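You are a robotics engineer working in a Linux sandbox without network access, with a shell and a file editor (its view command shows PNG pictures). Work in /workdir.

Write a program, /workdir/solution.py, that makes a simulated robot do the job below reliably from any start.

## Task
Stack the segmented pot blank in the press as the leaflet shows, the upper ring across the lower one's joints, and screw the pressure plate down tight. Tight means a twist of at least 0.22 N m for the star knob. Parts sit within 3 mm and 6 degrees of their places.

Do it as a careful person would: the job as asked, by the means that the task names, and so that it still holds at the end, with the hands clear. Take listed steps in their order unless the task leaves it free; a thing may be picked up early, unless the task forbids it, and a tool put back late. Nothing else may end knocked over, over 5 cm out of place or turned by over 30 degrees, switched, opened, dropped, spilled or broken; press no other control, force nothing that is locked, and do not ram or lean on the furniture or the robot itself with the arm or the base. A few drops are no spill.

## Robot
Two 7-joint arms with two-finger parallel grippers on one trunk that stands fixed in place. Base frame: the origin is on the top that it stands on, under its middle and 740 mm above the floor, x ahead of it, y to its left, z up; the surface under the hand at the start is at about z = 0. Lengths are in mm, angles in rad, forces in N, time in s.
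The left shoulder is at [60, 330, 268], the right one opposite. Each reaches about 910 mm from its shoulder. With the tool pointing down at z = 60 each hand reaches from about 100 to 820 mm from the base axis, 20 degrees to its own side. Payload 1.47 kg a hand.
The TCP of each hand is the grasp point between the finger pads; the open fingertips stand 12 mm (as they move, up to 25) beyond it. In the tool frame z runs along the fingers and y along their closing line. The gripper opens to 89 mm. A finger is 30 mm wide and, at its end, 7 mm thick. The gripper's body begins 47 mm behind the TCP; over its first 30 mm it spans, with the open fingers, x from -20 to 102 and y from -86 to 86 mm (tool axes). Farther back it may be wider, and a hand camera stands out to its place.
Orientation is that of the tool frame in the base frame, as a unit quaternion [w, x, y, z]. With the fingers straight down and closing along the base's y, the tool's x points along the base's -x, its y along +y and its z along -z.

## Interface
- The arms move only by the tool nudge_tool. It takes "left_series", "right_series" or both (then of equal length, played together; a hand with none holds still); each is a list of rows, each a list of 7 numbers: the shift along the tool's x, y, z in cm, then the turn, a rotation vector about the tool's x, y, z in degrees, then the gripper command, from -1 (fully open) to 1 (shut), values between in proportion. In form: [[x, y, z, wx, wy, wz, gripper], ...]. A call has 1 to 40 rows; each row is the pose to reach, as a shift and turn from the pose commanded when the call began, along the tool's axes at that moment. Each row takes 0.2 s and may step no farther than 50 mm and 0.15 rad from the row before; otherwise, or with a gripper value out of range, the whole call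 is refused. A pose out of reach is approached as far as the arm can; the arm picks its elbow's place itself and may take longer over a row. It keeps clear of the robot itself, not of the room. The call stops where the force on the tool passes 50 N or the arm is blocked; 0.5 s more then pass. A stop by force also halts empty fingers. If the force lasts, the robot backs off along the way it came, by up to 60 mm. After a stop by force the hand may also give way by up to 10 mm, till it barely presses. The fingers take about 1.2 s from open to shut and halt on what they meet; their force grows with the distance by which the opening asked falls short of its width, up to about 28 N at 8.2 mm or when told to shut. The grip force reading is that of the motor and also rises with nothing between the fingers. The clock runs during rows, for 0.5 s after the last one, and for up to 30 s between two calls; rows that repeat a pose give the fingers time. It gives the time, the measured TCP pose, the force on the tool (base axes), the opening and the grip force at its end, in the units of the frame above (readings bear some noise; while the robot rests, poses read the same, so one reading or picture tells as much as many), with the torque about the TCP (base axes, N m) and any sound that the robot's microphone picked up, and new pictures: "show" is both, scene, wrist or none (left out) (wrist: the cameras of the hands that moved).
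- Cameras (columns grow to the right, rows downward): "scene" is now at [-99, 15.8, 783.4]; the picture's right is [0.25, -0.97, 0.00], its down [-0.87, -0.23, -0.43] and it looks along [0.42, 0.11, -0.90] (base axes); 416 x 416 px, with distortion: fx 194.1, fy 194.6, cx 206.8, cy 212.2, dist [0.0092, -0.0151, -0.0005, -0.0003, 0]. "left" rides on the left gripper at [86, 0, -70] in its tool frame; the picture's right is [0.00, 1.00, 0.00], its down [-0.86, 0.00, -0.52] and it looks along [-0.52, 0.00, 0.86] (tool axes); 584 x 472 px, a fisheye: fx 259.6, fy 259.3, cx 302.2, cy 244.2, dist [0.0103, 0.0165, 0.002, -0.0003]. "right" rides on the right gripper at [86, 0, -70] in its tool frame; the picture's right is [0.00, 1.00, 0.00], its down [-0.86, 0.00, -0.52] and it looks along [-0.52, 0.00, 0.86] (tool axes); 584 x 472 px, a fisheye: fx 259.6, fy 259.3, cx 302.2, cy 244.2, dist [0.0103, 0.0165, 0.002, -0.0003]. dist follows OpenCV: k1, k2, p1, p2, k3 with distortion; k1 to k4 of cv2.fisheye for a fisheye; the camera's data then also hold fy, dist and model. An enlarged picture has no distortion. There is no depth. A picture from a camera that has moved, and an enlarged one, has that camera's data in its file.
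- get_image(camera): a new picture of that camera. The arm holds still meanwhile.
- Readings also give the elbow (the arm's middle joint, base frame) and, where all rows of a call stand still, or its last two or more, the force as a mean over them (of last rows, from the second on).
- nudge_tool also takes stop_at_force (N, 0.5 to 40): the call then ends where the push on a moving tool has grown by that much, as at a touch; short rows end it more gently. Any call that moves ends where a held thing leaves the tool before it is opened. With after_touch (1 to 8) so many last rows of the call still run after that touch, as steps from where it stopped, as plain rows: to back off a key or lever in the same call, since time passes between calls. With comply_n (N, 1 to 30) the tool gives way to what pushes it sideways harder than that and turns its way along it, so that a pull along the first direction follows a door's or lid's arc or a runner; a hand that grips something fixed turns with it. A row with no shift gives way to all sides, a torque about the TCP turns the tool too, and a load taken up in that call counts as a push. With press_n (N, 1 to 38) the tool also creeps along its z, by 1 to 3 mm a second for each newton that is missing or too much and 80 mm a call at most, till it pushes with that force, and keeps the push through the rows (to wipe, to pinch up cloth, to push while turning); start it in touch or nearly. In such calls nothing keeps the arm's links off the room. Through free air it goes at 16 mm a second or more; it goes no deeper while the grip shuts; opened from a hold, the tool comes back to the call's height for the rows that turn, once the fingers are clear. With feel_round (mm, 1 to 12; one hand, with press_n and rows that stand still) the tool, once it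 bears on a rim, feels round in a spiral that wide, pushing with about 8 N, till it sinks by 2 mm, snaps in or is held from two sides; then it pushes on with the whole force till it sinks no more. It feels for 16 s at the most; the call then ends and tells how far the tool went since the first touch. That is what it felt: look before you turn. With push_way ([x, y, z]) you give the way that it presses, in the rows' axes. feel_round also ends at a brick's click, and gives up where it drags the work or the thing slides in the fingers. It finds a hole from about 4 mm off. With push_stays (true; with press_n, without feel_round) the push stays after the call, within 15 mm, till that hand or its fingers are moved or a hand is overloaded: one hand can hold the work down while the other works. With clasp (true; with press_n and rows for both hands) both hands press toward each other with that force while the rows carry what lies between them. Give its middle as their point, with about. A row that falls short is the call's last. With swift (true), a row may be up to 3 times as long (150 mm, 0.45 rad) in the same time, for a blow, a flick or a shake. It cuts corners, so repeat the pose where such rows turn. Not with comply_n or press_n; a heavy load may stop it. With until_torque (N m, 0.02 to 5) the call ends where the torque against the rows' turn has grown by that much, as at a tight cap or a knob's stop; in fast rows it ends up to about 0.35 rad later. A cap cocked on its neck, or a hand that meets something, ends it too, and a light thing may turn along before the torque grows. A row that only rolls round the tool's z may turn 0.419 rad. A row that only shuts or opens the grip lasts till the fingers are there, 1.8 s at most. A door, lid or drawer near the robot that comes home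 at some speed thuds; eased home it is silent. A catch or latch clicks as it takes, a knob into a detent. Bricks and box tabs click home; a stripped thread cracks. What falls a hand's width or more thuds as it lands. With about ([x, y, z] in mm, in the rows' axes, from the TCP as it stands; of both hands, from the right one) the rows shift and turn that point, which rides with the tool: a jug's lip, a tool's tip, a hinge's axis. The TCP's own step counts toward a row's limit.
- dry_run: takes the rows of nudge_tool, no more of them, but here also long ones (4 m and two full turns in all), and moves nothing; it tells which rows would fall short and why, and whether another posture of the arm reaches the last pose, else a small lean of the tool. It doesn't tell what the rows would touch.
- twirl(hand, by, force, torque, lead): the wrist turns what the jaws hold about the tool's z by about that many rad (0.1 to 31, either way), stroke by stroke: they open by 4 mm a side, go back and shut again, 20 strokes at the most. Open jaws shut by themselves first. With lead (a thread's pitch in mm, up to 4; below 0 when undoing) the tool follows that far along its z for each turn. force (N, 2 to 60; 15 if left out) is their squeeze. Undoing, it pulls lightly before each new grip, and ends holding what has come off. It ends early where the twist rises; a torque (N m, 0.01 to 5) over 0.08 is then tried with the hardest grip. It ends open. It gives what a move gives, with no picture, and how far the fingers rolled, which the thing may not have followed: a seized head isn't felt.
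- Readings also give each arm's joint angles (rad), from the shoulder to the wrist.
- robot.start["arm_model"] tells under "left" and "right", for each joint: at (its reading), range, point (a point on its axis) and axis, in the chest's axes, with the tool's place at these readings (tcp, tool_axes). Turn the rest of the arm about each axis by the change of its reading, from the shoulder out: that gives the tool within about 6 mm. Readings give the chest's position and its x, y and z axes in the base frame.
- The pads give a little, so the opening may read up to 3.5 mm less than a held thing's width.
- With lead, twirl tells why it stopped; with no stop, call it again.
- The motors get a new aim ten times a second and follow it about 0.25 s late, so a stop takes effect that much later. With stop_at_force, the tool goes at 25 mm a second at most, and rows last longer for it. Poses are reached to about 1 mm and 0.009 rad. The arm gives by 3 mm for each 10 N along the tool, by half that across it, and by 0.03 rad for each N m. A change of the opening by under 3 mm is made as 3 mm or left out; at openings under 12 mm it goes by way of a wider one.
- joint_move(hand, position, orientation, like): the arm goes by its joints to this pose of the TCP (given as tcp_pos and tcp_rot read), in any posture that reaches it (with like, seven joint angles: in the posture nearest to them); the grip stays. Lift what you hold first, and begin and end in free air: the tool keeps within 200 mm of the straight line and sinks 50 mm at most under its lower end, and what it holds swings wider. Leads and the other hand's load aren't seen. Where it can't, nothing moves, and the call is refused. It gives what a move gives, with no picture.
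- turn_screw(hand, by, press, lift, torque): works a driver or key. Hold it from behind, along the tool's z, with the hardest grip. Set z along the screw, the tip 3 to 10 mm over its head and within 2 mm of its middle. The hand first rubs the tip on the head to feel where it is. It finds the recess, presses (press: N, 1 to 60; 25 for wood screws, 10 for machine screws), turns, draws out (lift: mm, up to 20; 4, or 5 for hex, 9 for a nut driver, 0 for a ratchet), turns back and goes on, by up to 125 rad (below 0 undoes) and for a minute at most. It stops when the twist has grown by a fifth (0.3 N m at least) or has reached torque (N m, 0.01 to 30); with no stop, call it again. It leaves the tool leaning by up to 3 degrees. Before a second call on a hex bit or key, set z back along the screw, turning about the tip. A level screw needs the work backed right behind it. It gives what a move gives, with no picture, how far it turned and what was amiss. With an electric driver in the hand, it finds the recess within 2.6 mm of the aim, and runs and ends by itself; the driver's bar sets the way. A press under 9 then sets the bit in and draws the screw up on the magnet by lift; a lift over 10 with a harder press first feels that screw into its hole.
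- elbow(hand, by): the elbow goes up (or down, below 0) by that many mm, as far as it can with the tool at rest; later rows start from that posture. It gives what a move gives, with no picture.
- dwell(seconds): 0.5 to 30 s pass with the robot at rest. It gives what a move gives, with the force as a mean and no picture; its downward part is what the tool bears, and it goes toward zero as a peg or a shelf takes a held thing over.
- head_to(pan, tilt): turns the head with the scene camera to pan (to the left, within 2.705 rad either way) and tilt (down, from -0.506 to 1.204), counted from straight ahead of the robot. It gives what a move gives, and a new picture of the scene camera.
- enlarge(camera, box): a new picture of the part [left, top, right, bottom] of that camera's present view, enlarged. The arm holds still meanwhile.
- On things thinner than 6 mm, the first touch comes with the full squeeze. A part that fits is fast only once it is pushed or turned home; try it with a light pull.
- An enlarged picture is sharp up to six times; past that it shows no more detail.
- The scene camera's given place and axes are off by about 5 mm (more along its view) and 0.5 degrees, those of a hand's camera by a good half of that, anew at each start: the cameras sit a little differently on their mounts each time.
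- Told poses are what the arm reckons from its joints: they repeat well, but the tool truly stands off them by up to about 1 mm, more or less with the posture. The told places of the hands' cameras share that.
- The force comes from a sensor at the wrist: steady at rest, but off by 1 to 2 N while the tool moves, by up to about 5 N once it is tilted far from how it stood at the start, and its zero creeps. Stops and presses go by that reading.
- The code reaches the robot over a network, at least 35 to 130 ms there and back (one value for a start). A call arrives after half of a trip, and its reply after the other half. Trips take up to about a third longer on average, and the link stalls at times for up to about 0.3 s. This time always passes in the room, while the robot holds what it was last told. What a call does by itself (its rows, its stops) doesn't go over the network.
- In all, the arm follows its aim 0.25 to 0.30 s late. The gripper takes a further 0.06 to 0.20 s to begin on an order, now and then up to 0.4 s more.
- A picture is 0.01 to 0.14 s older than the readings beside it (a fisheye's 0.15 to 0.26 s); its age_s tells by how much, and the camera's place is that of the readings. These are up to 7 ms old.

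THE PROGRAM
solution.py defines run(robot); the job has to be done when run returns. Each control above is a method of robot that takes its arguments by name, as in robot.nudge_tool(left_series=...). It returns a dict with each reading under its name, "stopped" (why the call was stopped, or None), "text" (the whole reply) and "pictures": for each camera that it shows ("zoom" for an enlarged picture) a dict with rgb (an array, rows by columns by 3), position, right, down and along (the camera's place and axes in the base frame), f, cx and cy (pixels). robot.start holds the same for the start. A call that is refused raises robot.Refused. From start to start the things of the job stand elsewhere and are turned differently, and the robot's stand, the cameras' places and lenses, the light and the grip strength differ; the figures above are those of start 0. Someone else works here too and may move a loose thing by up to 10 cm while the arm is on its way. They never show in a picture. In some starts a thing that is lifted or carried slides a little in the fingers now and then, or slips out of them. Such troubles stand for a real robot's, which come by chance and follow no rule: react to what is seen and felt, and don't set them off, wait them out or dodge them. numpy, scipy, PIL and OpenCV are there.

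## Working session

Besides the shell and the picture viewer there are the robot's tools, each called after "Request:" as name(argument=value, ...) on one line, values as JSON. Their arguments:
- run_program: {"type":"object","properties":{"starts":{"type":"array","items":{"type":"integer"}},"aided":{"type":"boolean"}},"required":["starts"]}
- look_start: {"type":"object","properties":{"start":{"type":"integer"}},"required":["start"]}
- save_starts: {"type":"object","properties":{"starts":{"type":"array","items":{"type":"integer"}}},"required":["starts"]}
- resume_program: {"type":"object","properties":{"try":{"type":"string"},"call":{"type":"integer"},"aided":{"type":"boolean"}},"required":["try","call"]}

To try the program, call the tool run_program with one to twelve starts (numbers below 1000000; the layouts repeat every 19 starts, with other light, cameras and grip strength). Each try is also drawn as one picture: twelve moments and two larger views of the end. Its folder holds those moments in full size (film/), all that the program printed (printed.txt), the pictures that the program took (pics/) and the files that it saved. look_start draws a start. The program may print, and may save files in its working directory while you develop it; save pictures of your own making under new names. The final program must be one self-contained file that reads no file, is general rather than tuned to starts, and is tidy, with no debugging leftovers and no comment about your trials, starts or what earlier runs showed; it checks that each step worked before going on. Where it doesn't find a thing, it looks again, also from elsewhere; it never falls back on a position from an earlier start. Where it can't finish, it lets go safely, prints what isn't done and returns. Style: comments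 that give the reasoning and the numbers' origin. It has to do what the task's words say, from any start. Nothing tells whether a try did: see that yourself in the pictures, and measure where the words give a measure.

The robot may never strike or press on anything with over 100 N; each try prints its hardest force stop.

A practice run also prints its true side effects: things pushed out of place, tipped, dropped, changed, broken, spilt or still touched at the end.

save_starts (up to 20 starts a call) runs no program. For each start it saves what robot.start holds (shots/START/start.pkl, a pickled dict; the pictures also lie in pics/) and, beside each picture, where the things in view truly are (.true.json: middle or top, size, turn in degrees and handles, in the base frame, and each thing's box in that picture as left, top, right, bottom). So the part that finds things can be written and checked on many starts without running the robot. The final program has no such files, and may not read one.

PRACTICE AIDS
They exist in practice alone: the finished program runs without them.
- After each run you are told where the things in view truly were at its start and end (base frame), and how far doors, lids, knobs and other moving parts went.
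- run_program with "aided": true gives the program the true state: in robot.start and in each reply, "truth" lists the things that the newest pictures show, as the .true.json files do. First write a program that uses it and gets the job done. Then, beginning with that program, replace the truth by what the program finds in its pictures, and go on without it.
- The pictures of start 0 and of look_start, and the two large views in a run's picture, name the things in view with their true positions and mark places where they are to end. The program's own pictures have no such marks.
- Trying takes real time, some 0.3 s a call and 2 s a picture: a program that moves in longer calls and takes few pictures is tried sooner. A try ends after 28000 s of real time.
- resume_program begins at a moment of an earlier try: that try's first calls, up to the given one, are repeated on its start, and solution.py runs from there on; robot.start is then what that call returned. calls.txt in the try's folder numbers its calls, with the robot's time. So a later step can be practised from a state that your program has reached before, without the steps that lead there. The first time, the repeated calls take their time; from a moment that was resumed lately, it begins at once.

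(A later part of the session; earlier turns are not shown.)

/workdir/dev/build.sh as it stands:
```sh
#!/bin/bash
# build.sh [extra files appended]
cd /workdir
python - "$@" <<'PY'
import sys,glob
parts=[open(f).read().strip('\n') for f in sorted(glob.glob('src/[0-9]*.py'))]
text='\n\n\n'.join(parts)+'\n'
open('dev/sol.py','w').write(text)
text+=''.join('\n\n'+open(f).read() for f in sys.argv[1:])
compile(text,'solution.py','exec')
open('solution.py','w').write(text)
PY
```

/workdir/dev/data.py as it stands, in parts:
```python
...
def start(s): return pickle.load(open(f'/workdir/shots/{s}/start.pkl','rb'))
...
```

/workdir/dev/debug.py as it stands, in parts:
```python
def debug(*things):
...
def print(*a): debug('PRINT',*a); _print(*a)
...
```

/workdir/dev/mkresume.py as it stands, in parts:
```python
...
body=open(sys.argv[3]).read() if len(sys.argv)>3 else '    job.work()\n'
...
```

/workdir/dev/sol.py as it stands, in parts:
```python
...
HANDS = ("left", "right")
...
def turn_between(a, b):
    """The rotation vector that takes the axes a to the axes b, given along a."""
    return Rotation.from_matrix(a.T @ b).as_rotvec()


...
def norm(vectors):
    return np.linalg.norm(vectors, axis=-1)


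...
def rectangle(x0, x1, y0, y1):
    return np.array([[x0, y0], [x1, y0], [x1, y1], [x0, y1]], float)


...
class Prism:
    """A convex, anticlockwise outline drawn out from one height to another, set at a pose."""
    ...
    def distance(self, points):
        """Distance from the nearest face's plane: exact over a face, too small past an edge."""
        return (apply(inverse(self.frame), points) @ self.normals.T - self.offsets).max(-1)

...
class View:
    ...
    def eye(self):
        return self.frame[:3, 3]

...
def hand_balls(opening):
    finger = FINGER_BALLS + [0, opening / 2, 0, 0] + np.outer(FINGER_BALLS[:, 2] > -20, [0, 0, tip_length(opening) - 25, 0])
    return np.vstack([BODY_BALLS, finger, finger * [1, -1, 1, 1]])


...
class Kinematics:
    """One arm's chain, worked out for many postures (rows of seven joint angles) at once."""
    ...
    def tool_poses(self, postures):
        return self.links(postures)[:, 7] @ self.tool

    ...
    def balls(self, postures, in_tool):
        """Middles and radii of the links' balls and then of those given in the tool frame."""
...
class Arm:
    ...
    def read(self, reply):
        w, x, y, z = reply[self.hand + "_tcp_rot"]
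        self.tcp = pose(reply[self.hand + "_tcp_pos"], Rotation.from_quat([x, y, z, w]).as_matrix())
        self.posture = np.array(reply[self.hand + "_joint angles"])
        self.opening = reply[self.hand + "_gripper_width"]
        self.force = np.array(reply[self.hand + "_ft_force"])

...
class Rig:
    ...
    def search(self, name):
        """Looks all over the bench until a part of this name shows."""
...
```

```bash
cd /workdir; cat > dev/t_ref.py <<'EOF'
from replay import *
run=sys.argv[1]; st=start(int(run.split('start')[1])); seen=set()
K={h:Kinematics(st,h) for h in HANDS}; print(K['left'].limits.T)
for l in open(run+'/debug.txt'):
    if 'REFUSED' not in l: continue
    m=re.search(r'(left|right) <(.*?)> <(.*?)>',l); k=K[m[1]]
    if m[0] in seen: continue
    seen.add(m[0]); a,b=[np.array(x.split(),float) for x in (m[2],m[3])]
    P=k.tool_poses(np.linspace(a,b,21)); p=P[:,:3,3]
    print(l.split()[0],a,b,'stray %.0f sink %.0f'%(norm(p-np.linspace(p[0],p[-1],21)).max(),min(p[0,2],p[-1,2])-p[:,2].min()),'z',p[[0,-1],2].round(),'tilt',np.degrees(np.arccos(-P[[0,10,20],2,2])).round(),l.split('gaps')[1].split()[1])
EOF
python dev/t_ref.py runs/015_start1
```

```text
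[[-3.05 -2.02 -3.05 -0.05 -3.05 -1.66 -3.05]
 [ 3.05  2.06  3.05  3.16  3.05  3.11  3.05]]
636 [-0.92 -0.31  0.33  2.22  1.22  0.54 -1.22] [ 0.58 -0.54 -0.49  2.92  2.78 -0.75 -2.82] stray 114 sink 0 z [404.  93.] tilt [59. 55.  0.] 33.78
638 [ 0.49 -0.59 -0.57  2.44  1.95 -0.47 -2.11] [ 0.58 -0.54 -0.49  2.92  2.78 -0.75 -2.82] stray 44 sink 0 z [320.  93.] tilt [55. 28.  0.] 33.78
640 [ 0.65 -0.65 -0.64  2.27  2.07 -0.66 -2.3 ] [ 0.58 -0.54 -0.49  2.92  2.78 -0.75 -2.82] stray 50 sink 0 z [369.  93.] tilt [55. 27.  0.] 33.78
641 [ 0.75 -0.69 -0.55  2.34  2.49 -1.03 -2.63] [ 0.58 -0.54 -0.49  2.92  2.78 -0.75 -2.82] stray 23 sink 0 z [299.  93.] tilt [28. 14.  0.] 33.78
651 [ 0.49 -0.53 -0.43  2.91  2.82 -0.74 -1.85] [ 0.64 -0.34 -0.21  2.62  1.41  0.11 -0.92] stray 109 sink 0 z [ 96. 232.] tilt [ 0. 36. 49.] 27.70
653 [ 0.51 -0.5  -0.28  2.78  1.85 -0.28 -1.12] [ 0.5  -0.46 -0.13  2.64  0.91  0.2  -0.44] stray 35 sink 0 z [193. 285.] tilt [44. 52. 49.] 113.61
653 [ 0.51 -0.5  -0.28  2.78  1.85 -0.28 -1.12] [ 0.54 -0.45 -0.09  2.41  0.59  0.58 -0.22] stray 78 sink 0 z [193. 348.] tilt [44. 57. 43.] 113.61
653 [ 0.51 -0.5  -0.28  2.78  1.85 -0.28 -1.12] [-0.06 -0.13  0.    2.62 -0.    0.65  0.55] stray 98 sink 0 z [193.  93.] tilt [44. 38.  0.] 113.61
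653 [ 0.51 -0.5  -0.28  2.78  1.85 -0.28 -1.12] [-0.06 -0.25  0.    2.56 -0.    0.83  0.55] stray 114 sink 0 z [193. 145.] tilt [44. 41.  0.] 113.61
653 [ 0.51 -0.5  -0.28  2.78  1.85 -0.28 -1.12] [ 0.22 -0.5  -0.17  2.5   0.94  0.81 -0.75] stray 65 sink 0 z [193. 322.] tilt [44. 58. 51.] 113.61
653 [ 0.51 -0.5  -0.28  2.78  1.85 -0.28 -1.12] [ 0.09 -0.44 -0.33  2.65  0.48 -0.22 -0.5 ] stray 23 sink 0 z [193. 351.] tilt [44. 55. 63.] 113.61
653 [ 0.51 -0.5  -0.28  2.78  1.85 -0.28 -1.12] [-0.   -0.51 -0.01  2.59  0.52  0.5   0.11] stray 62 sink 0 z [193. 288.] tilt [44. 53. 38.] 113.61
653 [ 0.51 -0.5  -0.28  2.78  1.85 -0.28 -1.12] [ 0.2  -0.4  -0.35  2.84  1.28  0.7   0.36] stray 31 sink 0 z [193. 153.] tilt [44. 48. 52.] 106.77
653 [ 0.51 -0.5  -0.28  2.78  1.85 -0.28 -1.12] [ 0.23 -0.33 -0.18  2.31  0.83  0.58 -0.59] stray 55 sink 0 z [193. 354.] tilt [44. 57. 49.] 113.61
653 [ 0.51 -0.5  -0.28  2.78  1.85 -0.28 -1.12] [ 0.26 -0.23 -0.35  2.74  1.25  0.85  1.37] stray 42 sink 0 z [193. 138.] tilt [44. 47. 52.] 113.61
658 [ 0.26 -0.18  0.17  2.57  1.3  -0.33  0.  ] [-0.06 -0.13  0.    2.62 -0.    0.65  0.55] stray 68 sink 0 z [247.  93.] tilt [51. 33.  0.] 133.94
658 [ 0.26 -0.18  0.17  2.57  1.3  -0.33  0.  ] [-0.06 -0.25  0.    2.56 -0.    0.83  0.55] stray 79 sink 0 z [247. 145.] tilt [51. 35.  0.] 137.74
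658 [ 0.26 -0.18  0.17  2.57  1.3  -0.33  0.  ] [ 0.02 -0.35  0.09  2.48  0.35  0.48  0.55] stray 44 sink 0 z [247. 272.] tilt [51. 47. 32.] 137.74
658 [ 0.26 -0.18  0.17  2.57  1.3  -0.33  0.  ] [ 0.1  -0.25  0.01  2.2   0.26  0.64  0.76] stray 62 sink 0 z [247. 342.] tilt [51. 49. 34.] 137.74
658 [ 0.26 -0.18  0.17  2.57  1.3  -0.33  0.  ] [ 0.05 -0.32  0.02  2.39  0.6   0.35  1.25] stray 28 sink 0 z [247. 334.] tilt [51. 52. 46.] 137.74
658 [ 0.26 -0.18  0.17  2.57  1.3  -0.33  0.  ] [ 0.18 -0.31  0.31  2.55  0.5   0.33 -0.19] stray 37 sink 0 z [247. 239.] tilt [51. 47. 34.] 137.74
658 [ 0.26 -0.18  0.17  2.57  1.3  -0.33  0.  ] [-0.04 -0.14  0.09  2.77  1.01  0.07  0.89] stray 16 sink 0 z [247. 101.] tilt [51. 40. 27.] 109.64
658 [ 0.26 -0.18  0.17  2.57  1.3  -0.33  0.  ] [ 0.06 -0.15  0.16  2.5   0.33  0.56  0.34] stray 51 sink 0 z [247. 159.] tilt [51. 40. 17.] 137.74
658 [ 0.26 -0.18  0.17  2.57  1.3  -0.33  0.  ] [-0.08  0.01  0.01  2.58  0.24 -0.18  0.59] stray 22 sink 0 z [247. 175.] tilt [51. 49. 42.] 137.74
658 [ 0.26 -0.18  0.17  2.57  1.3  -0.33  0.  ] [ 0.08 -0.06 -0.13  2.19  0.69 -0.06  0.32] stray 24 sink 0 z [247. 378.] tilt [51. 57. 61.] 137.74
658 [ 0.26 -0.18  0.17  2.57  1.3  -0.33  0.  ] [ 0.09 -0.15  0.16  2.3  -0.01  0.75  0.71] stray 83 sink 0 z [247. 221.] tilt [51. 40. 14.] 137.74
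658 [ 0.26 -0.18  0.17  2.57  1.3  -0.33  0.  ] [-0.13 -0.12 -0.1   2.25  0.12  0.08  0.54] stray 45 sink 0 z [247. 362.] tilt [51. 56. 53.] 137.74
```

```bash
cd /workdir; cat > /tmp/body.py <<'EOF'
    a=job.arms['left']; a.asked_opening=0; debug('at',a.posture.round(2).tolist(),a.opening)
    def go(q,like=True):
        T=a.kinematics.tool_poses(np.array([q]))[0]; x,y,z,w=Rotation.from_matrix(T[:3,:3]).as_quat().tolist()
        kw=dict(like=list(map(float,q))) if like else {}
        try:
            r=robot.joint_move(hand='left',position=T[:3,3].tolist(),orientation=[w,x,y,z],**kw); a.read(r); debug('ok',like,np.round(q,2).tolist(),a.posture.round(2).tolist()); return True
        except robot.Refused as e: debug('refused',like,np.round(q,2).tolist(),str(e)); return False
    A=a.posture.copy()
    G=[[-0.06,-0.25,0,2.56,0,0.83,0.55],[0.02,-0.35,0.09,2.48,0.35,0.48,0.55],[0.26,-0.18,0.17,2.47,1.3,0.3,0],[0.26,-0.18,0.17,2.47,1.3,-0.05,0],[0.26,-0.18,0.17,2.47,0.8,-0.33,0],[0.26,-0.18,0.17,2.47,0.3,-0.33,0],[-0.08,0.01,0.01,2.58,0.24,-0.18,0.59]]
    for g in G:
        for like in (True,False):
            if go(g,like):
                go(A); break
EOF
awk '$2>650 && $2<668' runs/015_start1/calls.txt | tr '\n' ';'; python dev/mkresume.py runs/013_start1 628 /tmp/body.py;  dev/build.sh dev/debug.py dev/resume.py
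```

```text
494 650.7 s nudge_tool;495 651.7 s nudge_tool;496 653.7 s joint_move;497 658.8 s joint_move;498 665.1 s joint_move;499 667.1 s joint_move;['480 626.9 s nudge_tool', '481 628.6 s nudge_tool']
```

Request:
resume_program(try="015_start1", call=497)

```text
start 1: the program ran to its end; ended at 671 s after 16 calls; force stops 0; side effects: press knob is still touched; picture: runs/016_start1/film.png
truly, at the start (base frame, mm): walnut segment middle [467.0, 184.0, 11.0], turned 23.0 degrees; walnut segment middle [364.0, -112.0, 11.0], turned 70.0 degrees; maple segment middle [386.0, 495.0, 11.0], turned 80.0 degrees; maple segment middle [103.0, -137.0, 11.0], turned 112.0 degrees; padauk segment middle [442.0, -202.0, 11.0], turned 48.0 degrees; padauk segment middle [349.0, 382.0, 11.0], turned 55.0 degrees; walnut segment middle [291.0, -137.0, 11.0], turned -106.0 degrees; walnut segment middle [208.0, -90.0, 11.0], turned 37.0 degrees; maple segment middle [197.0, 251.0, 11.0], turned -16.0 degrees; maple segment middle [285.0, -249.0, 11.0], turned 141.0 degrees; padauk segment middle [350.0, 189.0, 11.0], turned -86.0 degrees; padauk segment middle [196.0, 26.0, 11.0], turned -147.0 degrees; pressure plate middle [410.0, -415.0, 16.0], turned 76.0 degrees; star knob middle [183.0, 350.0, 12.0], turned -66.0 degrees; leaflet middle [620.0, 52.0, 133.0], turned -90.0 degrees
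truly, at the end (base frame, mm): walnut segment middle [394.0, 66.0, 51.0], turned 120.0 degrees; maple segment middle [351.0, 91.0, 51.0], turned -180.0 degrees; maple segment middle [375.0, 84.0, 29.0], turned 150.0 degrees; padauk segment middle [325.0, 84.0, 29.0], turned -150.0 degrees; padauk segment middle [376.0, -3.0, 29.0], turned -150.0 degrees; walnut segment middle [300.0, 40.0, 29.0], turned -90.0 degrees; walnut segment middle [306.0, 13.0, 51.0], turned -60.0 degrees; maple segment middle [349.0, -11.0, 51.0], turned 0.0 degrees; maple segment middle [325.0, -3.0, 29.0], turned -30.0 degrees; padauk segment middle [393.0, 14.0, 51.0], turned -120.0 degrees; padauk segment middle [305.0, 64.0, 51.0], turned -120.0 degrees; pressure plate middle [350.0, 40.0, 78.0], turned 68.0 degrees; star knob middle [560.0, 274.0, 229.0], turned -72.0 degrees; leaflet middle [620.0, 52.0, 133.0], turned -90.0 degrees
```

```bash
cd /workdir; cat runs/016_start1/debug.txt | cut -c1-200
```

```text
0 at <0.34 -0.18 0.09 2.58 1.28 -0.34 0.01> 43.70
0 refused True <-0.06 -0.25 0.00 2.56 0.00 0.83 0.55> it found no way there; nothing moved
0 refused False <-0.06 -0.25 0.00 2.56 0.00 0.83 0.55> it found no way there; nothing moved
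0 refused True <0.02 -0.35 0.09 2.48 0.35 0.48 0.55> it found no way there; nothing moved
0 refused False <0.02 -0.35 0.09 2.48 0.35 0.48 0.55> it found no way there; nothing moved
0 ok True <0.26 -0.18 0.17 2.47 1.30 0.30 0.00> <0.26 -0.18 0.17 2.47 1.31 0.30 -0.01>
0 ok True <0.34 -0.18 0.09 2.58 1.28 -0.34 0.01> <0.30 -0.18 0.12 2.58 1.28 -0.33 0.01>
0 ok True <0.26 -0.18 0.17 2.47 1.30 -0.05 0.00> <0.28 -0.18 0.14 2.47 1.27 -0.05 0.02>
0 ok True <0.34 -0.18 0.09 2.58 1.28 -0.34 0.01> <0.30 -0.18 0.12 2.58 1.27 -0.33 0.03>
0 ok True <0.26 -0.18 0.17 2.47 0.80 -0.33 0.00> <0.24 -0.18 0.19 2.47 0.80 -0.33 -0.00>
0 ok True <0.34 -0.18 0.09 2.58 1.28 -0.34 0.01> <0.31 -0.18 0.11 2.58 1.29 -0.33 0.01>
0 refused True <0.26 -0.18 0.17 2.47 0.30 -0.33 0.00> it found no way there; nothing moved
0 ok False <0.26 -0.18 0.17 2.47 0.30 -0.33 0.00> <0.84 -0.17 -0.29 2.41 0.73 -0.37 -0.44>
0 ok True <0.34 -0.18 0.09 2.58 1.28 -0.34 0.01> <0.36 -0.18 0.06 2.58 1.26 -0.34 0.02>
0 refused True <-0.08 0.01 0.01 2.58 0.24 -0.18 0.59> it found no way there; nothing moved
0 ok False <-0.08 0.01 0.01 2.58 0.24 -0.18 0.59> <0.12 0.05 -0.03 2.43 1.27 -0.15 -0.32>
0 ok True <0.34 -0.18 0.09 2.58 1.28 -0.34 0.01> <0.30 -0.18 0.12 2.57 1.32 -0.33 -0.02>
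```

```bash
cd /workdir; cat > dev/t_ref2.py <<'EOF'
from replay import *
st=start(1); k=Kinematics(st,'left')
A=[0.34,-0.18,0.09,2.58,1.28,-0.34,0.01]; B=[0.51,-0.5,-0.28,2.78,1.85,-0.28,-1.12]; C=[0.49,-0.53,-0.43,2.91,2.82,-0.74,-1.85]
L=[(1,C,B),(1,B,A),(1,A,[0.26,-0.18,0.17,2.47,1.3,0.3,0]),(1,A,[0.26,-0.18,0.17,2.47,0.8,-0.33,0]),(1,A,[0.84,-0.17,-0.29,2.41,0.73,-0.37,-0.44]),(1,A,[0.12,0.05,-0.03,2.43,1.27,-0.15,-0.32]),
(0,A,[0.26,-0.18,0.17,2.47,0.3,-0.33,0]),(0,A,[-0.08,0.01,0.01,2.58,0.24,-0.18,0.59])]
seen=set()
for l in open('runs/015_start1/debug.txt'):
    if 'REFUSED' not in l or int(l.split()[0])<650: continue
    m=re.search(r'(left|right) <(.*?)> <(.*?)>',l)
    if m[0] not in seen: seen.add(m[0]); L.append((0,*[np.array(x.split(),float) for x in (m[2],m[3])]))
box=Prism(rectangle(524,716,-158,262),0,265)
for ok,a,b in L:
    q=np.linspace(a,b,21); P=k.tool_poses(q); p=P[:,:3,3]; m,r,n=k.balls(q,hand_balls(44))
    g=P[:,2,:3]; dev=np.degrees(np.minimum(np.arccos(np.clip(g@g[0],-1,1)),np.arccos(np.clip(g@g[-1],-1,1))).max())
    tot=np.degrees(norm(turn_between(P[0,:3,:3],P[-1,:3,:3])))
    print(ok,p[0].round(),p[10].round(),p[-1].round(),'box %.0f'%(box.distance(m)-r).min(),'tip %.0f dev %.0f tot %.0f'%(np.degrees(np.arccos(np.clip(g@g[0],-1,1))).max(),dev,tot),'maxdq %.2f'%np.abs(q[-1]-q[0]).max())
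EOF
python dev/t_ref2.py
```

```text
1 [184. 351.  96.] [317. 395. 125.] [435. 360. 193.] box 66 tip 43 dev 21 tot 46 maxdq 0.97
1 [435. 360. 193.] [490. 335. 227.] [540. 273. 245.] box -17 tip 16 dev 8 tot 21 maxdq 1.13
1 [540. 273. 245.] [538. 198. 227.] [517. 123. 227.] box -39 tip 24 dev 12 tot 35 maxdq 0.64
1 [540. 273. 245.] [571. 241. 294.] [591. 205. 342.] box -20 tip 21 dev 10 tot 29 maxdq 0.48
1 [540. 273. 245.] [574. 206. 309.] [589. 134. 373.] box -19 tip 41 dev 20 tot 58 maxdq 0.55
1 [540. 273. 245.] [563. 329. 209.] [575. 391. 172.] box -17 tip 13 dev 6 tot 13 maxdq 0.33
0 [540. 273. 245.] [580. 211. 315.] [588. 135. 370.] box -18 tip 40 dev 20 tot 57 maxdq 0.98
0 [540. 273. 245.] [576. 332. 223.] [576. 394. 175.] box -17 tip 13 dev 6 tot 13 maxdq 1.04
0 [184. 351.  96.] [403. 351. 153.] [495. 174. 232.] box 1 tip 49 dev 23 tot 70 maxdq 1.41
0 [435. 360. 193.] [496. 272. 256.] [496. 177. 285.] box -5 tip 9 dev 3 tot 36 maxdq 0.94
0 [435. 360. 193.] [514. 201. 311.] [468.  87. 348.] box -3 tip 14 dev 13 tot 53 maxdq 1.26
0 [435. 360. 193.] [499. 310. 190.] [419. 351.  93.] box 10 tip 44 dev 22 tot 44 maxdq 1.85
0 [435. 360. 193.] [503. 290. 221.] [420. 351. 145.] box -3 tip 44 dev 24 tot 44 maxdq 1.85
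0 [435. 360. 193.] [510. 265. 287.] [475. 202. 322.] box 1 tip 15 dev 7 tot 54 maxdq 1.09
0 [435. 360. 193.] [499. 445. 279.] [528. 503. 351.] box 63 tip 32 dev 16 tot 33 maxdq 1.37
0 [435. 360. 193.] [510. 318. 282.] [499. 308. 288.] box 12 tip 13 dev 13 tot 16 maxdq 1.33
0 [435. 360. 193.] [455. 313. 174.] [415. 260. 153.] box 34 tip 74 dev 38 tot 79 maxdq 1.48
0 [435. 360. 193.] [543. 294. 305.] [565. 252. 354.] box 13 tip 14 dev 8 tot 40 maxdq 1.02
0 [435. 360. 193.] [465. 286. 166.] [413. 219. 138.] box 21 tip 95 dev 60 tot 129 maxdq 2.49
0 [541. 272. 247.] [530. 266. 177.] [419. 351.  93.] box -35 tip 51 dev 24 tot 55 maxdq 1.30
0 [541. 272. 247.] [531. 252. 206.] [420. 351. 145.] box -45 tip 51 dev 26 tot 55 maxdq 1.30
0 [541. 272. 247.] [560. 237. 277.] [528. 264. 272.] box -26 tip 19 dev 10 tot 26 maxdq 0.95
0 [541. 272. 247.] [589. 211. 314.] [575. 251. 342.] box -26 tip 20 dev 13 tot 24 maxdq 1.04
0 [541. 272. 247.] [577. 260. 299.] [575. 286. 334.] box -18 tip 44 dev 23 tot 48 maxdq 1.25
0 [541. 272. 247.] [534. 166. 258.] [482. 111. 239.] box -34 tip 29 dev 15 tot 69 maxdq 0.80
0 [541. 272. 247.] [515. 323. 173.] [459. 362. 101.] box -18 tip 42 dev 21 tot 56 maxdq 0.89
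0 [541. 272. 247.] [544. 206. 215.] [485. 216. 159.] box -51 tip 35 dev 17 tot 50 maxdq 0.97
0 [541. 272. 247.] [576. 332. 224.] [576. 394. 175.] box -18 tip 13 dev 6 tot 13 maxdq 1.06
0 [541. 272. 247.] [618. 327. 314.] [665. 419. 378.] box -18 tip 9 dev 5 tot 11 maxdq 0.61
0 [541. 272. 247.] [559. 169. 252.] [516. 217. 221.] box -45 tip 39 dev 19 tot 48 maxdq 1.31
0 [541. 272. 247.] [619. 343. 320.] [635. 472. 362.] box -18 tip 14 dev 8 tot 14 maxdq 1.18
```

```bash
cd /workdir; python - <<'EOF'
s=open('/tmp/body.py').read()
s=s[:s.index("    G=[[")]+'''    A=np.array([0.3,-0.18,0.12,2.5,1.28,-0.34,0.01]); go(A)
    for j,d in ((4,1.0),(4,-0.6),(4,-0.8),(4,-1.0),(4,-1.3),(4,-2.0),(6,1.5),(6,-1.5),(0,0.9),(5,-0.5),(5,0.9),(5,1.3)):
        if go(A+d*np.eye(7)[j]): go(A)
    A=np.array([0.9,-0.3,0.12,2.3,1.28,0.5,0.01]); go(A)
    for j,d in ((4,-0.6),(4,-1.0),(4,-1.3)):
        if go(A+d*np.eye(7)[j]): go(A)
'''
open('/tmp/body.py','w').write(s)
EOF
python dev/mkresume.py runs/013_start1 628 /tmp/body.py;  dev/build.sh dev/debug.py dev/resume.py
```

```text
['480 626.9 s nudge_tool', '481 628.6 s nudge_tool']
```

Request:
resume_program(try="015_start1", call=497)

```text
start 1: the program ran to its end; ended at 677 s after 22 calls; force stops 0; side effects: press knob is still touched; picture: runs/017_start1/film.png
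truly, at the start (base frame, mm): walnut segment middle [467.0, 184.0, 11.0], turned 23.0 degrees; walnut segment middle [364.0, -112.0, 11.0], turned 70.0 degrees; maple segment middle [386.0, 495.0, 11.0], turned 80.0 degrees; maple segment middle [103.0, -137.0, 11.0], turned 112.0 degrees; padauk segment middle [442.0, -202.0, 11.0], turned 48.0 degrees; padauk segment middle [349.0, 382.0, 11.0], turned 55.0 degrees; walnut segment middle [291.0, -137.0, 11.0], turned -106.0 degrees; walnut segment middle [208.0, -90.0, 11.0], turned 37.0 degrees; maple segment middle [197.0, 251.0, 11.0], turned -16.0 degrees; maple segment middle [285.0, -249.0, 11.0], turned 141.0 degrees; padauk segment middle [350.0, 189.0, 11.0], turned -86.0 degrees; padauk segment middle [196.0, 26.0, 11.0], turned -147.0 degrees; pressure plate middle [410.0, -415.0, 16.0], turned 76.0 degrees; star knob middle [183.0, 350.0, 12.0], turned -66.0 degrees; leaflet middle [620.0, 52.0, 133.0], turned -90.0 degrees
truly, at the end (base frame, mm): padauk segment middle [376.0, -3.0, 29.0], turned -150.0 degrees; walnut segment middle [300.0, 40.0, 29.0], turned -90.0 degrees; walnut segment middle [306.0, 13.0, 51.0], turned -60.0 degrees; maple segment middle [349.0, -11.0, 51.0], turned 0.0 degrees; maple segment middle [325.0, -3.0, 29.0], turned -30.0 degrees; padauk segment middle [393.0, 14.0, 51.0], turned -120.0 degrees; padauk segment middle [305.0, 64.0, 51.0], turned -120.0 degrees; pressure plate middle [350.0, 40.0, 78.0], turned 68.0 degrees; star knob middle [583.0, 260.0, 264.0], turned -75.0 degrees; leaflet middle [620.0, 52.0, 133.0], turned -90.0 degrees
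```

```bash
cd /workdir; cat runs/017_start1/debug.txt | grep -v 'True <0.30 -0.18 0.12 2.50 1.28 -0.34 0.01>' | cut -c1-120
```

```text
0 at <0.34 -0.18 0.09 2.58 1.29 -0.34 0.01> 43.70
0 ok True <0.30 -0.18 0.12 2.50 2.28 -0.34 0.01> <0.28 -0.18 0.14 2.50 2.29 -0.34 0.00>
0 ok True <0.30 -0.18 0.12 2.50 0.68 -0.34 0.01> <0.30 -0.18 0.11 2.50 0.67 -0.34 0.01>
0 ok True <0.30 -0.18 0.12 2.50 0.48 -0.34 0.01> <0.28 -0.18 0.13 2.50 0.48 -0.33 0.02>
0 refused True <0.30 -0.18 0.12 2.50 0.28 -0.34 0.01> it found no way there; nothing moved
0 refused True <0.30 -0.18 0.12 2.50 -0.02 -0.34 0.01> it found no way there; nothing moved
0 refused True <0.30 -0.18 0.12 2.50 -0.72 -0.34 0.01> it found no way there; nothing moved
0 refused True <0.30 -0.18 0.12 2.50 1.28 -0.34 1.51> it found no way there; nothing moved
0 refused True <0.30 -0.18 0.12 2.50 1.28 -0.34 -1.49> it found no way there; nothing moved
0 ok True <1.20 -0.18 0.12 2.50 1.28 -0.34 0.01> <1.15 -0.18 0.18 2.50 1.29 -0.34 0.01>
0 ok True <0.30 -0.18 0.12 2.50 1.28 -0.84 0.01> <0.26 -0.18 0.16 2.50 1.29 -0.83 0.00>
0 refused True <0.30 -0.18 0.12 2.50 1.28 0.56 0.01> it found no way there; nothing moved
0 refused True <0.30 -0.18 0.12 2.50 1.28 0.96 0.01> it found no way there; nothing moved
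0 refused True <0.90 -0.30 0.12 2.30 1.28 0.50 0.01> it found no way there; nothing moved
0 refused True <0.90 -0.30 0.12 2.30 0.68 0.50 0.01> it found no way there; nothing moved
0 refused True <0.90 -0.30 0.12 2.30 0.28 0.50 0.01> it found no way there; nothing moved
0 refused True <0.90 -0.30 0.12 2.30 -0.02 0.50 0.01> it found no way there; nothing moved
```

```bash
cd /workdir; cat >> dev/t_ref2.py <<'EOF'
print('----')
A=np.array([0.3,-0.18,0.12,2.5,1.28,-0.34,0.01])
L=L[:8]+[(ok,A,A+d*np.eye(7)[j]) for ok,j,d in ((1,4,1.0),(1,4,-0.6),(1,4,-0.8),(0,4,-1.0),(0,4,-1.3),(0,6,1.5),(0,6,-1.5),(1,0,0.9),(1,5,-0.5),(0,5,0.9))]+[(0,A,[0.9,-0.3,0.12,2.3,1.28,0.5,0.01])]
for ok,a,b in L:
    q=np.linspace(a,b,21); P=k.tool_poses(q); p=P[:,:3,3]; g=-P[:,2,:3]
    print(ok,p[-1].round(),g[0],g[10],g[-1],'tip %.0f'%np.degrees(np.arccos(np.clip(g@g[0],-1,1))).max(),'tot %.0f'%np.degrees(norm(turn_between(P[0,:3,:3],P[-1,:3,:3]))))
EOF
python dev/t_ref2.py | sed -n '/----/,$p'; grep -B1 -A12 '^49[4-9]' runs/015_start1/calls.txt | head -12
```

```text
----
1 [435. 360. 193.] [-0.01 -0.    1.  ] [-0.37 -0.22  0.9 ] [-0.55 -0.42  0.72] tip 43 tot 46
1 [540. 273. 245.] [-0.55 -0.42  0.72] [-0.54 -0.51  0.67] [-0.44 -0.65  0.63] tip 16 tot 21
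1 [517. 123. 227.] [-0.44 -0.65  0.63] [-0.23 -0.68  0.7 ] [-0.02 -0.71  0.7 ] tip 24 tot 35
1 [591. 205. 342.] [-0.44 -0.65  0.63] [-0.59 -0.61  0.54] [-0.73 -0.52  0.45] tip 21 tot 29
1 [589. 134. 373.] [-0.44 -0.65  0.63] [-0.71 -0.49  0.51] [-0.9  -0.19  0.38] tip 41 tot 58
1 [575. 391. 172.] [-0.44 -0.65  0.63] [-0.46 -0.55  0.69] [-0.47 -0.46  0.75] tip 13 tot 13
0 [588. 135. 370.] [-0.44 -0.65  0.63] [-0.72 -0.49  0.49] [-0.9  -0.19  0.39] tip 40 tot 57
0 [576. 394. 175.] [-0.44 -0.65  0.63] [-0.48 -0.58  0.66] [-0.47 -0.47  0.75] tip 13 tot 13
1 [461. 282. 177.] [-0.44 -0.7   0.57] [-0.1  -0.72  0.69] [ 0.21 -0.57  0.8 ] tip 41 tot 57
1 [589. 199. 337.] [-0.44 -0.7   0.57] [-0.62 -0.6   0.5 ] [-0.77 -0.45  0.45] tip 25 tot 34
1 [589. 171. 349.] [-0.44 -0.7   0.57] [-0.68 -0.56  0.48] [-0.84 -0.33  0.42] tip 33 tot 46
0 [584. 141. 357.] [-0.44 -0.7   0.57] [-0.73 -0.51  0.46] [-0.89 -0.19  0.41] tip 41 tot 57
0 [569.  98. 360.] [-0.44 -0.7   0.57] [-0.79 -0.42  0.44] [-0.92  0.03  0.4 ] tip 53 tot 74
0 [563. 268. 283.] [-0.44 -0.7   0.57] [ 0.16 -0.81  0.57] [ 0.67 -0.49  0.57] tip 68 tot 86
0 [563. 268. 283.] [-0.44 -0.7   0.57] [-0.8  -0.21  0.57] [-0.73  0.39  0.57] tip 68 tot 86
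1 [ 324. -103.  283.] [-0.44 -0.7   0.57] [-0.44 -0.7   0.57] [-0.44 -0.7   0.57] tip 0 tot 52
1 [541. 359. 369.] [-0.44 -0.7   0.57] [-0.56 -0.7   0.44] [-0.65 -0.7   0.28] tip 21 tot 29
0 [466.  81. 203.] [-0.44 -0.7   0.57] [-0.15 -0.7   0.7 ] [ 0.17 -0.69  0.7 ] tip 36 tot 52
0 [ 296. -149.  370.] [-0.44 -0.7   0.57] [-0.21 -0.79  0.58] [-0.05 -0.86  0.51] tip 25 tot 77
493 648.8 s nudge_tool
494 650.7 s nudge_tool
495 651.7 s nudge_tool
496 653.7 s joint_move
497 658.8 s joint_move
498 665.1 s joint_move
499 667.1 s joint_move
500 669.6 s nudge_tool
501 671.3 s nudge_tool
502 672.4 s nudge_tool
503 673.6 s nudge_tool
504 675.4 s nudge_tool
```

```bash
cd /workdir && ls -la . src dev && wc -l src/*.py
```

```text
.:
total 124
drwxr-xr-x  8 agent agent  4096 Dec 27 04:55 .
drwxr-xr-x 22 root  root   4096 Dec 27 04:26 ..
drwxr-xr-x  2 agent agent  4096 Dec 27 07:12 dev
drwxr-xr-x  2 agent agent  4096 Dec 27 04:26 pics
drwxr-xr-x 37 agent agent  4096 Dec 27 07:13 runs
drwxr-xr-x 21 agent agent  4096 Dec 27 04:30 shots
-rw-r--r--  1 agent agent 88759 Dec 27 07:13 solution.py
drwxr-xr-x  2 agent agent  4096 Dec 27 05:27 src
drwxr-xr-x  3 agent agent  4096 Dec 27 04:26 start0

dev:
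total 2632
drwxr-xr-x 2 agent agent    4096 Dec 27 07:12 .
drwxr-xr-x 8 agent agent    4096 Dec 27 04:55 ..
-rw-r--r-- 1 agent agent    4268 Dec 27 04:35 base.py
-rwxr-xr-x 1 agent agent     373 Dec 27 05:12 build.sh
-rw-r--r-- 1 agent agent     663 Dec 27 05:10 data.py
-rw-r--r-- 1 agent agent    2002 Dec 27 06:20 debug.py
-rw-r--r-- 1 agent agent     327 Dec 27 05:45 ed.py
-rw-r--r-- 1 agent agent    3069 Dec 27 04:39 fitlib.py
-rw-r--r-- 1 agent agent     581 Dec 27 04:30 lay.py
-rw-r--r-- 1 agent agent 2475560 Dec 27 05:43 m.png
-rw-r--r-- 1 agent agent    1683 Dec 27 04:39 meas1.py
-rw-r--r-- 1 agent agent    1989 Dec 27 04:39 meas2.py
-rw-r--r-- 1 agent agent    1950 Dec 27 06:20 mkresume.py
-rw-r--r-- 1 agent agent     558 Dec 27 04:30 mont.py
-rw-r--r-- 1 agent agent    3200 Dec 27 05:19 presses.pkl
-rw-r--r-- 1 agent agent    1580 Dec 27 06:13 replay.py
-rw-r--r-- 1 agent agent    4535 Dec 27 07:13 resume.py
-rw-r--r-- 1 agent agent   82218 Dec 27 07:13 sol.py
-rw-r--r-- 1 agent agent     992 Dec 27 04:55 t_balls.py
-rw-r--r-- 1 agent agent    2163 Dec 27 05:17 t_detect.py
-rw-r--r-- 1 agent agent    1564 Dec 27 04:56 t_dry.py
-rw-r--r-- 1 agent agent    1244 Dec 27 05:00 t_dry2.py
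-rw-r--r-- 1 agent agent    1967 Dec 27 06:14 t_hold.py
-rw-r--r-- 1 agent agent     745 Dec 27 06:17 t_hold2.py
-rw-r--r-- 1 agent agent     935 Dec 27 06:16 t_knob.py
-rw-r--r-- 1 agent agent    1478 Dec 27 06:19 t_locate.py
-rw-r--r-- 1 agent agent    1685 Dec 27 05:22 t_plan.py
-rw-r--r-- 1 agent agent    1026 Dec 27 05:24 t_plan2.py
-rw-r--r-- 1 agent agent     676 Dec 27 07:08 t_ref.py
-rw-r--r-- 1 agent agent    1811 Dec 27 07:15 t_ref2.py
-rw-r--r-- 1 agent agent    1227 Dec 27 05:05 t_survey.py
-rw-r--r-- 1 agent agent     673 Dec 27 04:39 x0.pkl

src:
total 104
drwxr-xr-x 2 agent agent  4096 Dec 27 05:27 .
drwxr-xr-x 8 agent agent  4096 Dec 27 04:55 ..
-rw-r--r-- 1 agent agent  5223 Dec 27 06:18 10_geometry.py
-rw-r--r-- 1 agent agent  4692 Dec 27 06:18 15_shapes.py
-rw-r--r-- 1 agent agent 18127 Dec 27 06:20 20_vision.py
-rw-r--r-- 1 agent agent  7352 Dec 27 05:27 30_arm.py
-rw-r--r-- 1 agent agent 12724 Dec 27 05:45 40_motion.py
-rw-r--r-- 1 agent agent  7948 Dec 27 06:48 50_plan.py
-rw-r--r-- 1 agent agent  7988 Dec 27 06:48 60_bench.py
-rw-r--r-- 1 agent agent 18156 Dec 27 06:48 70_job.py
  155 src/10_geometry.py
   94 src/15_shapes.py
  330 src/20_vision.py
  133 src/30_arm.py
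  239 src/40_motion.py
  150 src/50_plan.py
  150 src/60_bench.py
  354 src/70_job.py
 1605 total
```

```bash
cd /workdir && cat src/00*.py src/10_geometry.py src/15_shapes.py 2>/dev/null
```

```text
"""Stacks the segmented pot blank in the press and screws the pressure plate down.

Lengths are in mm, angles in rad, forces in N, all in the base frame unless said otherwise.
"""
from functools import cached_property
from itertools import product

import cv2
import numpy as np
from scipy.spatial.transform import Rotation

# ------------------------------------------------------------------------------------------------
# The kit, as measured in close pictures from several sides
# ------------------------------------------------------------------------------------------------
SEG_LENGTH, SEG_WIDTH, SEG_HEIGHT = 71.0, 24.0, 22.0
RING_RADIUS = 50.0                      # from the rod to a segment's middle, and to a label's
LABEL_SIZE = (14.0, 36.0)
BOARD_HALF, BOARD_TOP = 95.0, 18.0
FENCE_HEIGHT = 4.0                      # the sloped walls of the channel that takes the lower ring
ROD_RADIUS, ROD_TOP, ROD_PITCH = 5.0, 108.0, 1.5
PLATE_RADIUS, PLATE_THICK, HUB_RADIUS, HUB_TOP, PLATE_BORE = 66.0, 12.0, 20.0, 32.0, 5.4
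KNOB_HEIGHT, KNOB_WIDTH = 24.0, 44.0
LEAFLET_HALF, LEAFLET_DEPTH, LEAFLET_TOP, LEAFLET_LEAN = 210.0, 193.0, 265.0, 0.47

# The leaflet: pairs go in this order on their labels, then in the same order on top, where each
# wood lies 30 degrees anticlockwise (from above) of its lower self, across a joint.
WOODS = ("walnut", "maple", "padauk")
UPPER_TURN = np.radians(30)

HANDS = ("left", "right")
UP = np.array([0.0, 0.0, 1.0])


class Trouble(Exception):
    """A step went wrong; it may be tried again."""


class Slipped(Trouble):
    def __init__(self, pick):
        super().__init__(f"the {pick.part.name} slipped out of the fingers")
        self.pick = pick


class Unreachable(Trouble):
    """An arm could not get to a pose; another grip or the other arm may do."""


# ------------------------------------------------------------------------------------------------
# Geometry
# ------------------------------------------------------------------------------------------------
def turn(vector):
    return Rotation.from_rotvec(vector).as_matrix()


def turn_z(angle):
    return turn([0.0, 0.0, angle])


def turn_between(a, b):
    """The rotation vector that takes the axes a to the axes b, given along a."""
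    return Rotation.from_matrix(a.T @ b).as_rotvec()


def wrap(angle, period=2 * np.pi):
    return (angle + period / 2) % period - period / 2


def heading(angle):
    return np.array([np.cos(angle), np.sin(angle), 0.0])


def azimuth(vector):
    return np.arctan2(vector[1], vector[0])


def norm(vectors):
    return np.linalg.norm(vectors, axis=-1)


def unit(vectors):
    return vectors / (norm(vectors)[..., None] + 1e-12)


def pose(place=(0.0, 0.0, 0.0), axes=np.eye(3)):
    matrix = np.eye(4)
    matrix[:3, :3], matrix[:3, 3] = axes, place
    return matrix


def level_pose(x, y, z, yaw):
    return pose((x, y, z), turn_z(yaw))


def shifted(matrix, by):
    return pose(by) @ matrix


def inverse(matrix):
    return np.linalg.inv(matrix)


def apply(matrix, points):
    return np.asarray(points, float) @ matrix[:3, :3].T + matrix[:3, 3]


def tool_axes(camera_side, lean=0.0):
    """Fingers down, the camera towards that azimuth, the body leaning to the camera's side."""
    return turn_z(camera_side) @ np.diag([1.0, -1.0, -1.0]) @ turn([0.0, -lean, 0.0])


def rectangle(x0, x1, y0, y1):
    return np.array([[x0, y0], [x1, y0], [x1, y1], [x0, y1]], float)


def circle(radius, corners=36):
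    angles = np.arange(corners) * 2 * np.pi / corners
    return np.c_[radius * np.cos(angles), radius * np.sin(angles)]


def at_height(outline, z):
    return np.c_[outline, np.full(len(outline), z)]


class Prism:
    """A convex, anticlockwise outline drawn out from one height to another, set at a pose."""

    def __init__(self, outline, bottom, top, frame=np.eye(4)):
        self.outline, self.bottom, self.top, self.frame = outline, bottom, top, frame
        sides = np.roll(outline, -1, axis=0) - outline
        normals = unit(np.c_[sides[:, 1], -sides[:, 0]])
        self.normals = np.vstack([at_height(normals, 0.0), UP, -UP])
        self.offsets = np.r_[(normals * outline).sum(1), top, -bottom]

    def moved(self, frame):
        return Prism(self.outline, self.bottom, self.top, frame @ self.frame)

    def corners(self):
        return apply(self.frame, np.vstack([at_height(self.outline, z) for z in (self.bottom, self.top)]))

    def distance(self, points):
        """Distance from the nearest face's plane: exact over a face, too small past an edge."""
        return (apply(inverse(self.frame), points) @ self.normals.T - self.offsets).max(-1)

    def hides(self, eye, points, shrink):
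        """Whether the lines of sight from the eye to the points pass through the shrunk prism."""
        back = inverse(self.frame)
        eye, points = apply(back, eye), apply(back, points)
        rates = (points - eye) @ self.normals.T
        rates[np.abs(rates) < 1e-9] = 1e-9
        crossings = (self.offsets - shrink - self.normals @ eye) / rates
        enter = np.where(rates < 0, crossings, 0.0).max(1)
        leave = np.where(rates > 0, crossings, 1.0).min(1)
        return np.maximum(enter, 0.0) < np.minimum(leave, 1.0)


# ------------------------------------------------------------------------------------------------
# The shapes of the things
# ------------------------------------------------------------------------------------------------
BEVEL = 0.8     # the wood's edges are eased: its outline shows this far from the top and the bottom


def straight_edges(outline, z, spacing):
    """Rows of a point and a direction along the outline's sides, sparing the corners."""
    corners = at_height(outline, z)
    rows = []
    for a, b in zip(corners, np.roll(corners, -1, axis=0)):
        length = norm(b - a)
        steps = np.linspace(2.5, length - 2.5, int(length / spacing) + 1)
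        rows.append(np.c_[a + steps[:, None] * unit(b - a), np.tile(unit(b - a), (len(steps), 1))])
    return np.vstack(rows)


def round_edges(outline, z):
    return np.c_[at_height(outline, z), at_height(unit(np.roll(outline, -1, 0) - np.roll(outline, 1, 0)), 0.0)]


def six_lobes(radius, swing, corners):
    return circle(1.0, corners) * (radius + swing * np.cos(np.arange(corners) * 12 * np.pi / corners))[:, None]


class Shape:
    """A thing in its own frame: its bulk, its clear edges, and the turn after which it repeats."""

    def __init__(self, solids, edges, period, rests=(np.eye(4),)):
        self.solids, self.edges, self.period, self.rests = solids, np.vstack(edges), period, rests

    def at(self, frame):
        return [solid.moved(frame) for solid in self.solids]


# A segment lies along its x with the long side towards -y. One that fell may rest on a side.
SHORT_HALF = SEG_LENGTH / 2 - SEG_WIDTH * np.tan(np.pi / 6)
TRAPEZOID = np.array([[-SEG_LENGTH / 2, -SEG_WIDTH / 2], [SEG_LENGTH / 2, -SEG_WIDTH / 2],
                      [SHORT_HALF, SEG_WIDTH / 2], [-SHORT_HALF, SEG_WIDTH / 2]])
SEGMENT = Shape(
    [Prism(TRAPEZOID, 0, SEG_HEIGHT)],
    [straight_edges(TRAPEZOID, z, 2.5) for z in (BEVEL, SEG_HEIGHT - BEVEL)], 2 * np.pi,
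    [np.eye(4)] + [pose((0, side * SEG_HEIGHT / 2, SEG_WIDTH / 2), turn([side * np.pi / 2, 0, 0])) for side in (1, -1)])

PLATE = Shape(
    [Prism(circle(PLATE_RADIUS), 0, PLATE_THICK), Prism(circle(HUB_RADIUS, 24), PLATE_THICK, HUB_TOP)],
    [round_edges(circle(PLATE_RADIUS, 72), z) for z in (BEVEL, PLATE_THICK - BEVEL)]
    + [round_edges(circle(HUB_RADIUS, 36), HUB_TOP - BEVEL), round_edges(circle(PLATE_BORE, 18), HUB_TOP)], 0.01)

# The knob's top has a chamfer of 2 mm; its dark bore is its clearest mark.
KNOB = Shape(
    [Prism(circle(23, 6), 0, KNOB_HEIGHT - 2), Prism(circle(21, 6), KNOB_HEIGHT - 2, KNOB_HEIGHT)],
    [round_edges(six_lobes(21.9, 1.15, 48), KNOB_HEIGHT - 2), round_edges(six_lobes(5.8, 0.3, 24), KNOB_HEIGHT)],
    np.pi / 3)

# The press's frame lies on the bench under the rod, with x towards a walnut label.
BOARD_OUTLINE = rectangle(-BOARD_HALF, BOARD_HALF, -BOARD_HALF, BOARD_HALF)
LABEL_EDGES = straight_edges(rectangle(-0.5, 0.5, -0.5, 0.5) * LABEL_SIZE + [RING_RADIUS, 0], BOARD_TOP, 6)
PRESS = Shape(
    [Prism(BOARD_OUTLINE, 0, BOARD_TOP), Prism(circle(ROD_RADIUS, 12), BOARD_TOP, ROD_TOP)],
    [straight_edges(BOARD_OUTLINE * (1 - 0.4 / BOARD_HALF), BOARD_TOP - 1.2, 6),
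     round_edges(circle(ROD_RADIUS - 1, 16), ROD_TOP)]
    + [LABEL_EDGES @ np.kron(np.eye(2), turn_z(i * np.pi / 3).T) for i in range(6)], np.pi / 2)

# The leaflet is a tent of card; its frame lies at the middle of the front foot, with x to the back.
SIDEWAYS = pose(axes=np.array([[0, 0, 1], [1, 0, 0], [0, 1, 0]]))       # draws an outline in y and z out along x
LEAFLET = Prism(np.array([[-LEAFLET_DEPTH, 0], [0, 0], [-LEAFLET_TOP * np.tan(LEAFLET_LEAN), LEAFLET_TOP],
                          [-LEAFLET_DEPTH, LEAFLET_TOP]]), -LEAFLET_HALF, LEAFLET_HALF,
                pose(axes=turn_z(np.pi / 2)) @ SIDEWAYS)


class Part:
    """A loose part: its name (a wood, plate or knob), where it was last seen, and how well."""

    def __init__(self, name, frame, doubt=0.0):
        self.name, self.frame, self.doubt = name, frame, doubt
        self.shape = {"plate": PLATE, "knob": KNOB}.get(name, SEGMENT)
        self.failed = set()         # the ways to take it that came to nothing where it now lies

    @property
    def middle(self):
        return apply(self.frame, UP * self.shape.solids[-1].top / 2)

    @property
    def flat(self):
        return self.frame[2, 2] > 0.9

    def solids(self):
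        return self.shape.at(self.frame)

    def overlaps(self, other):
        """Whether the two would lie in each other, so that they are one thing seen twice."""
        reach = max(PLATE_RADIUS if part.shape is PLATE else SEG_WIDTH for part in (self, other))
        return norm(self.middle - other.middle) < reach - 2
```

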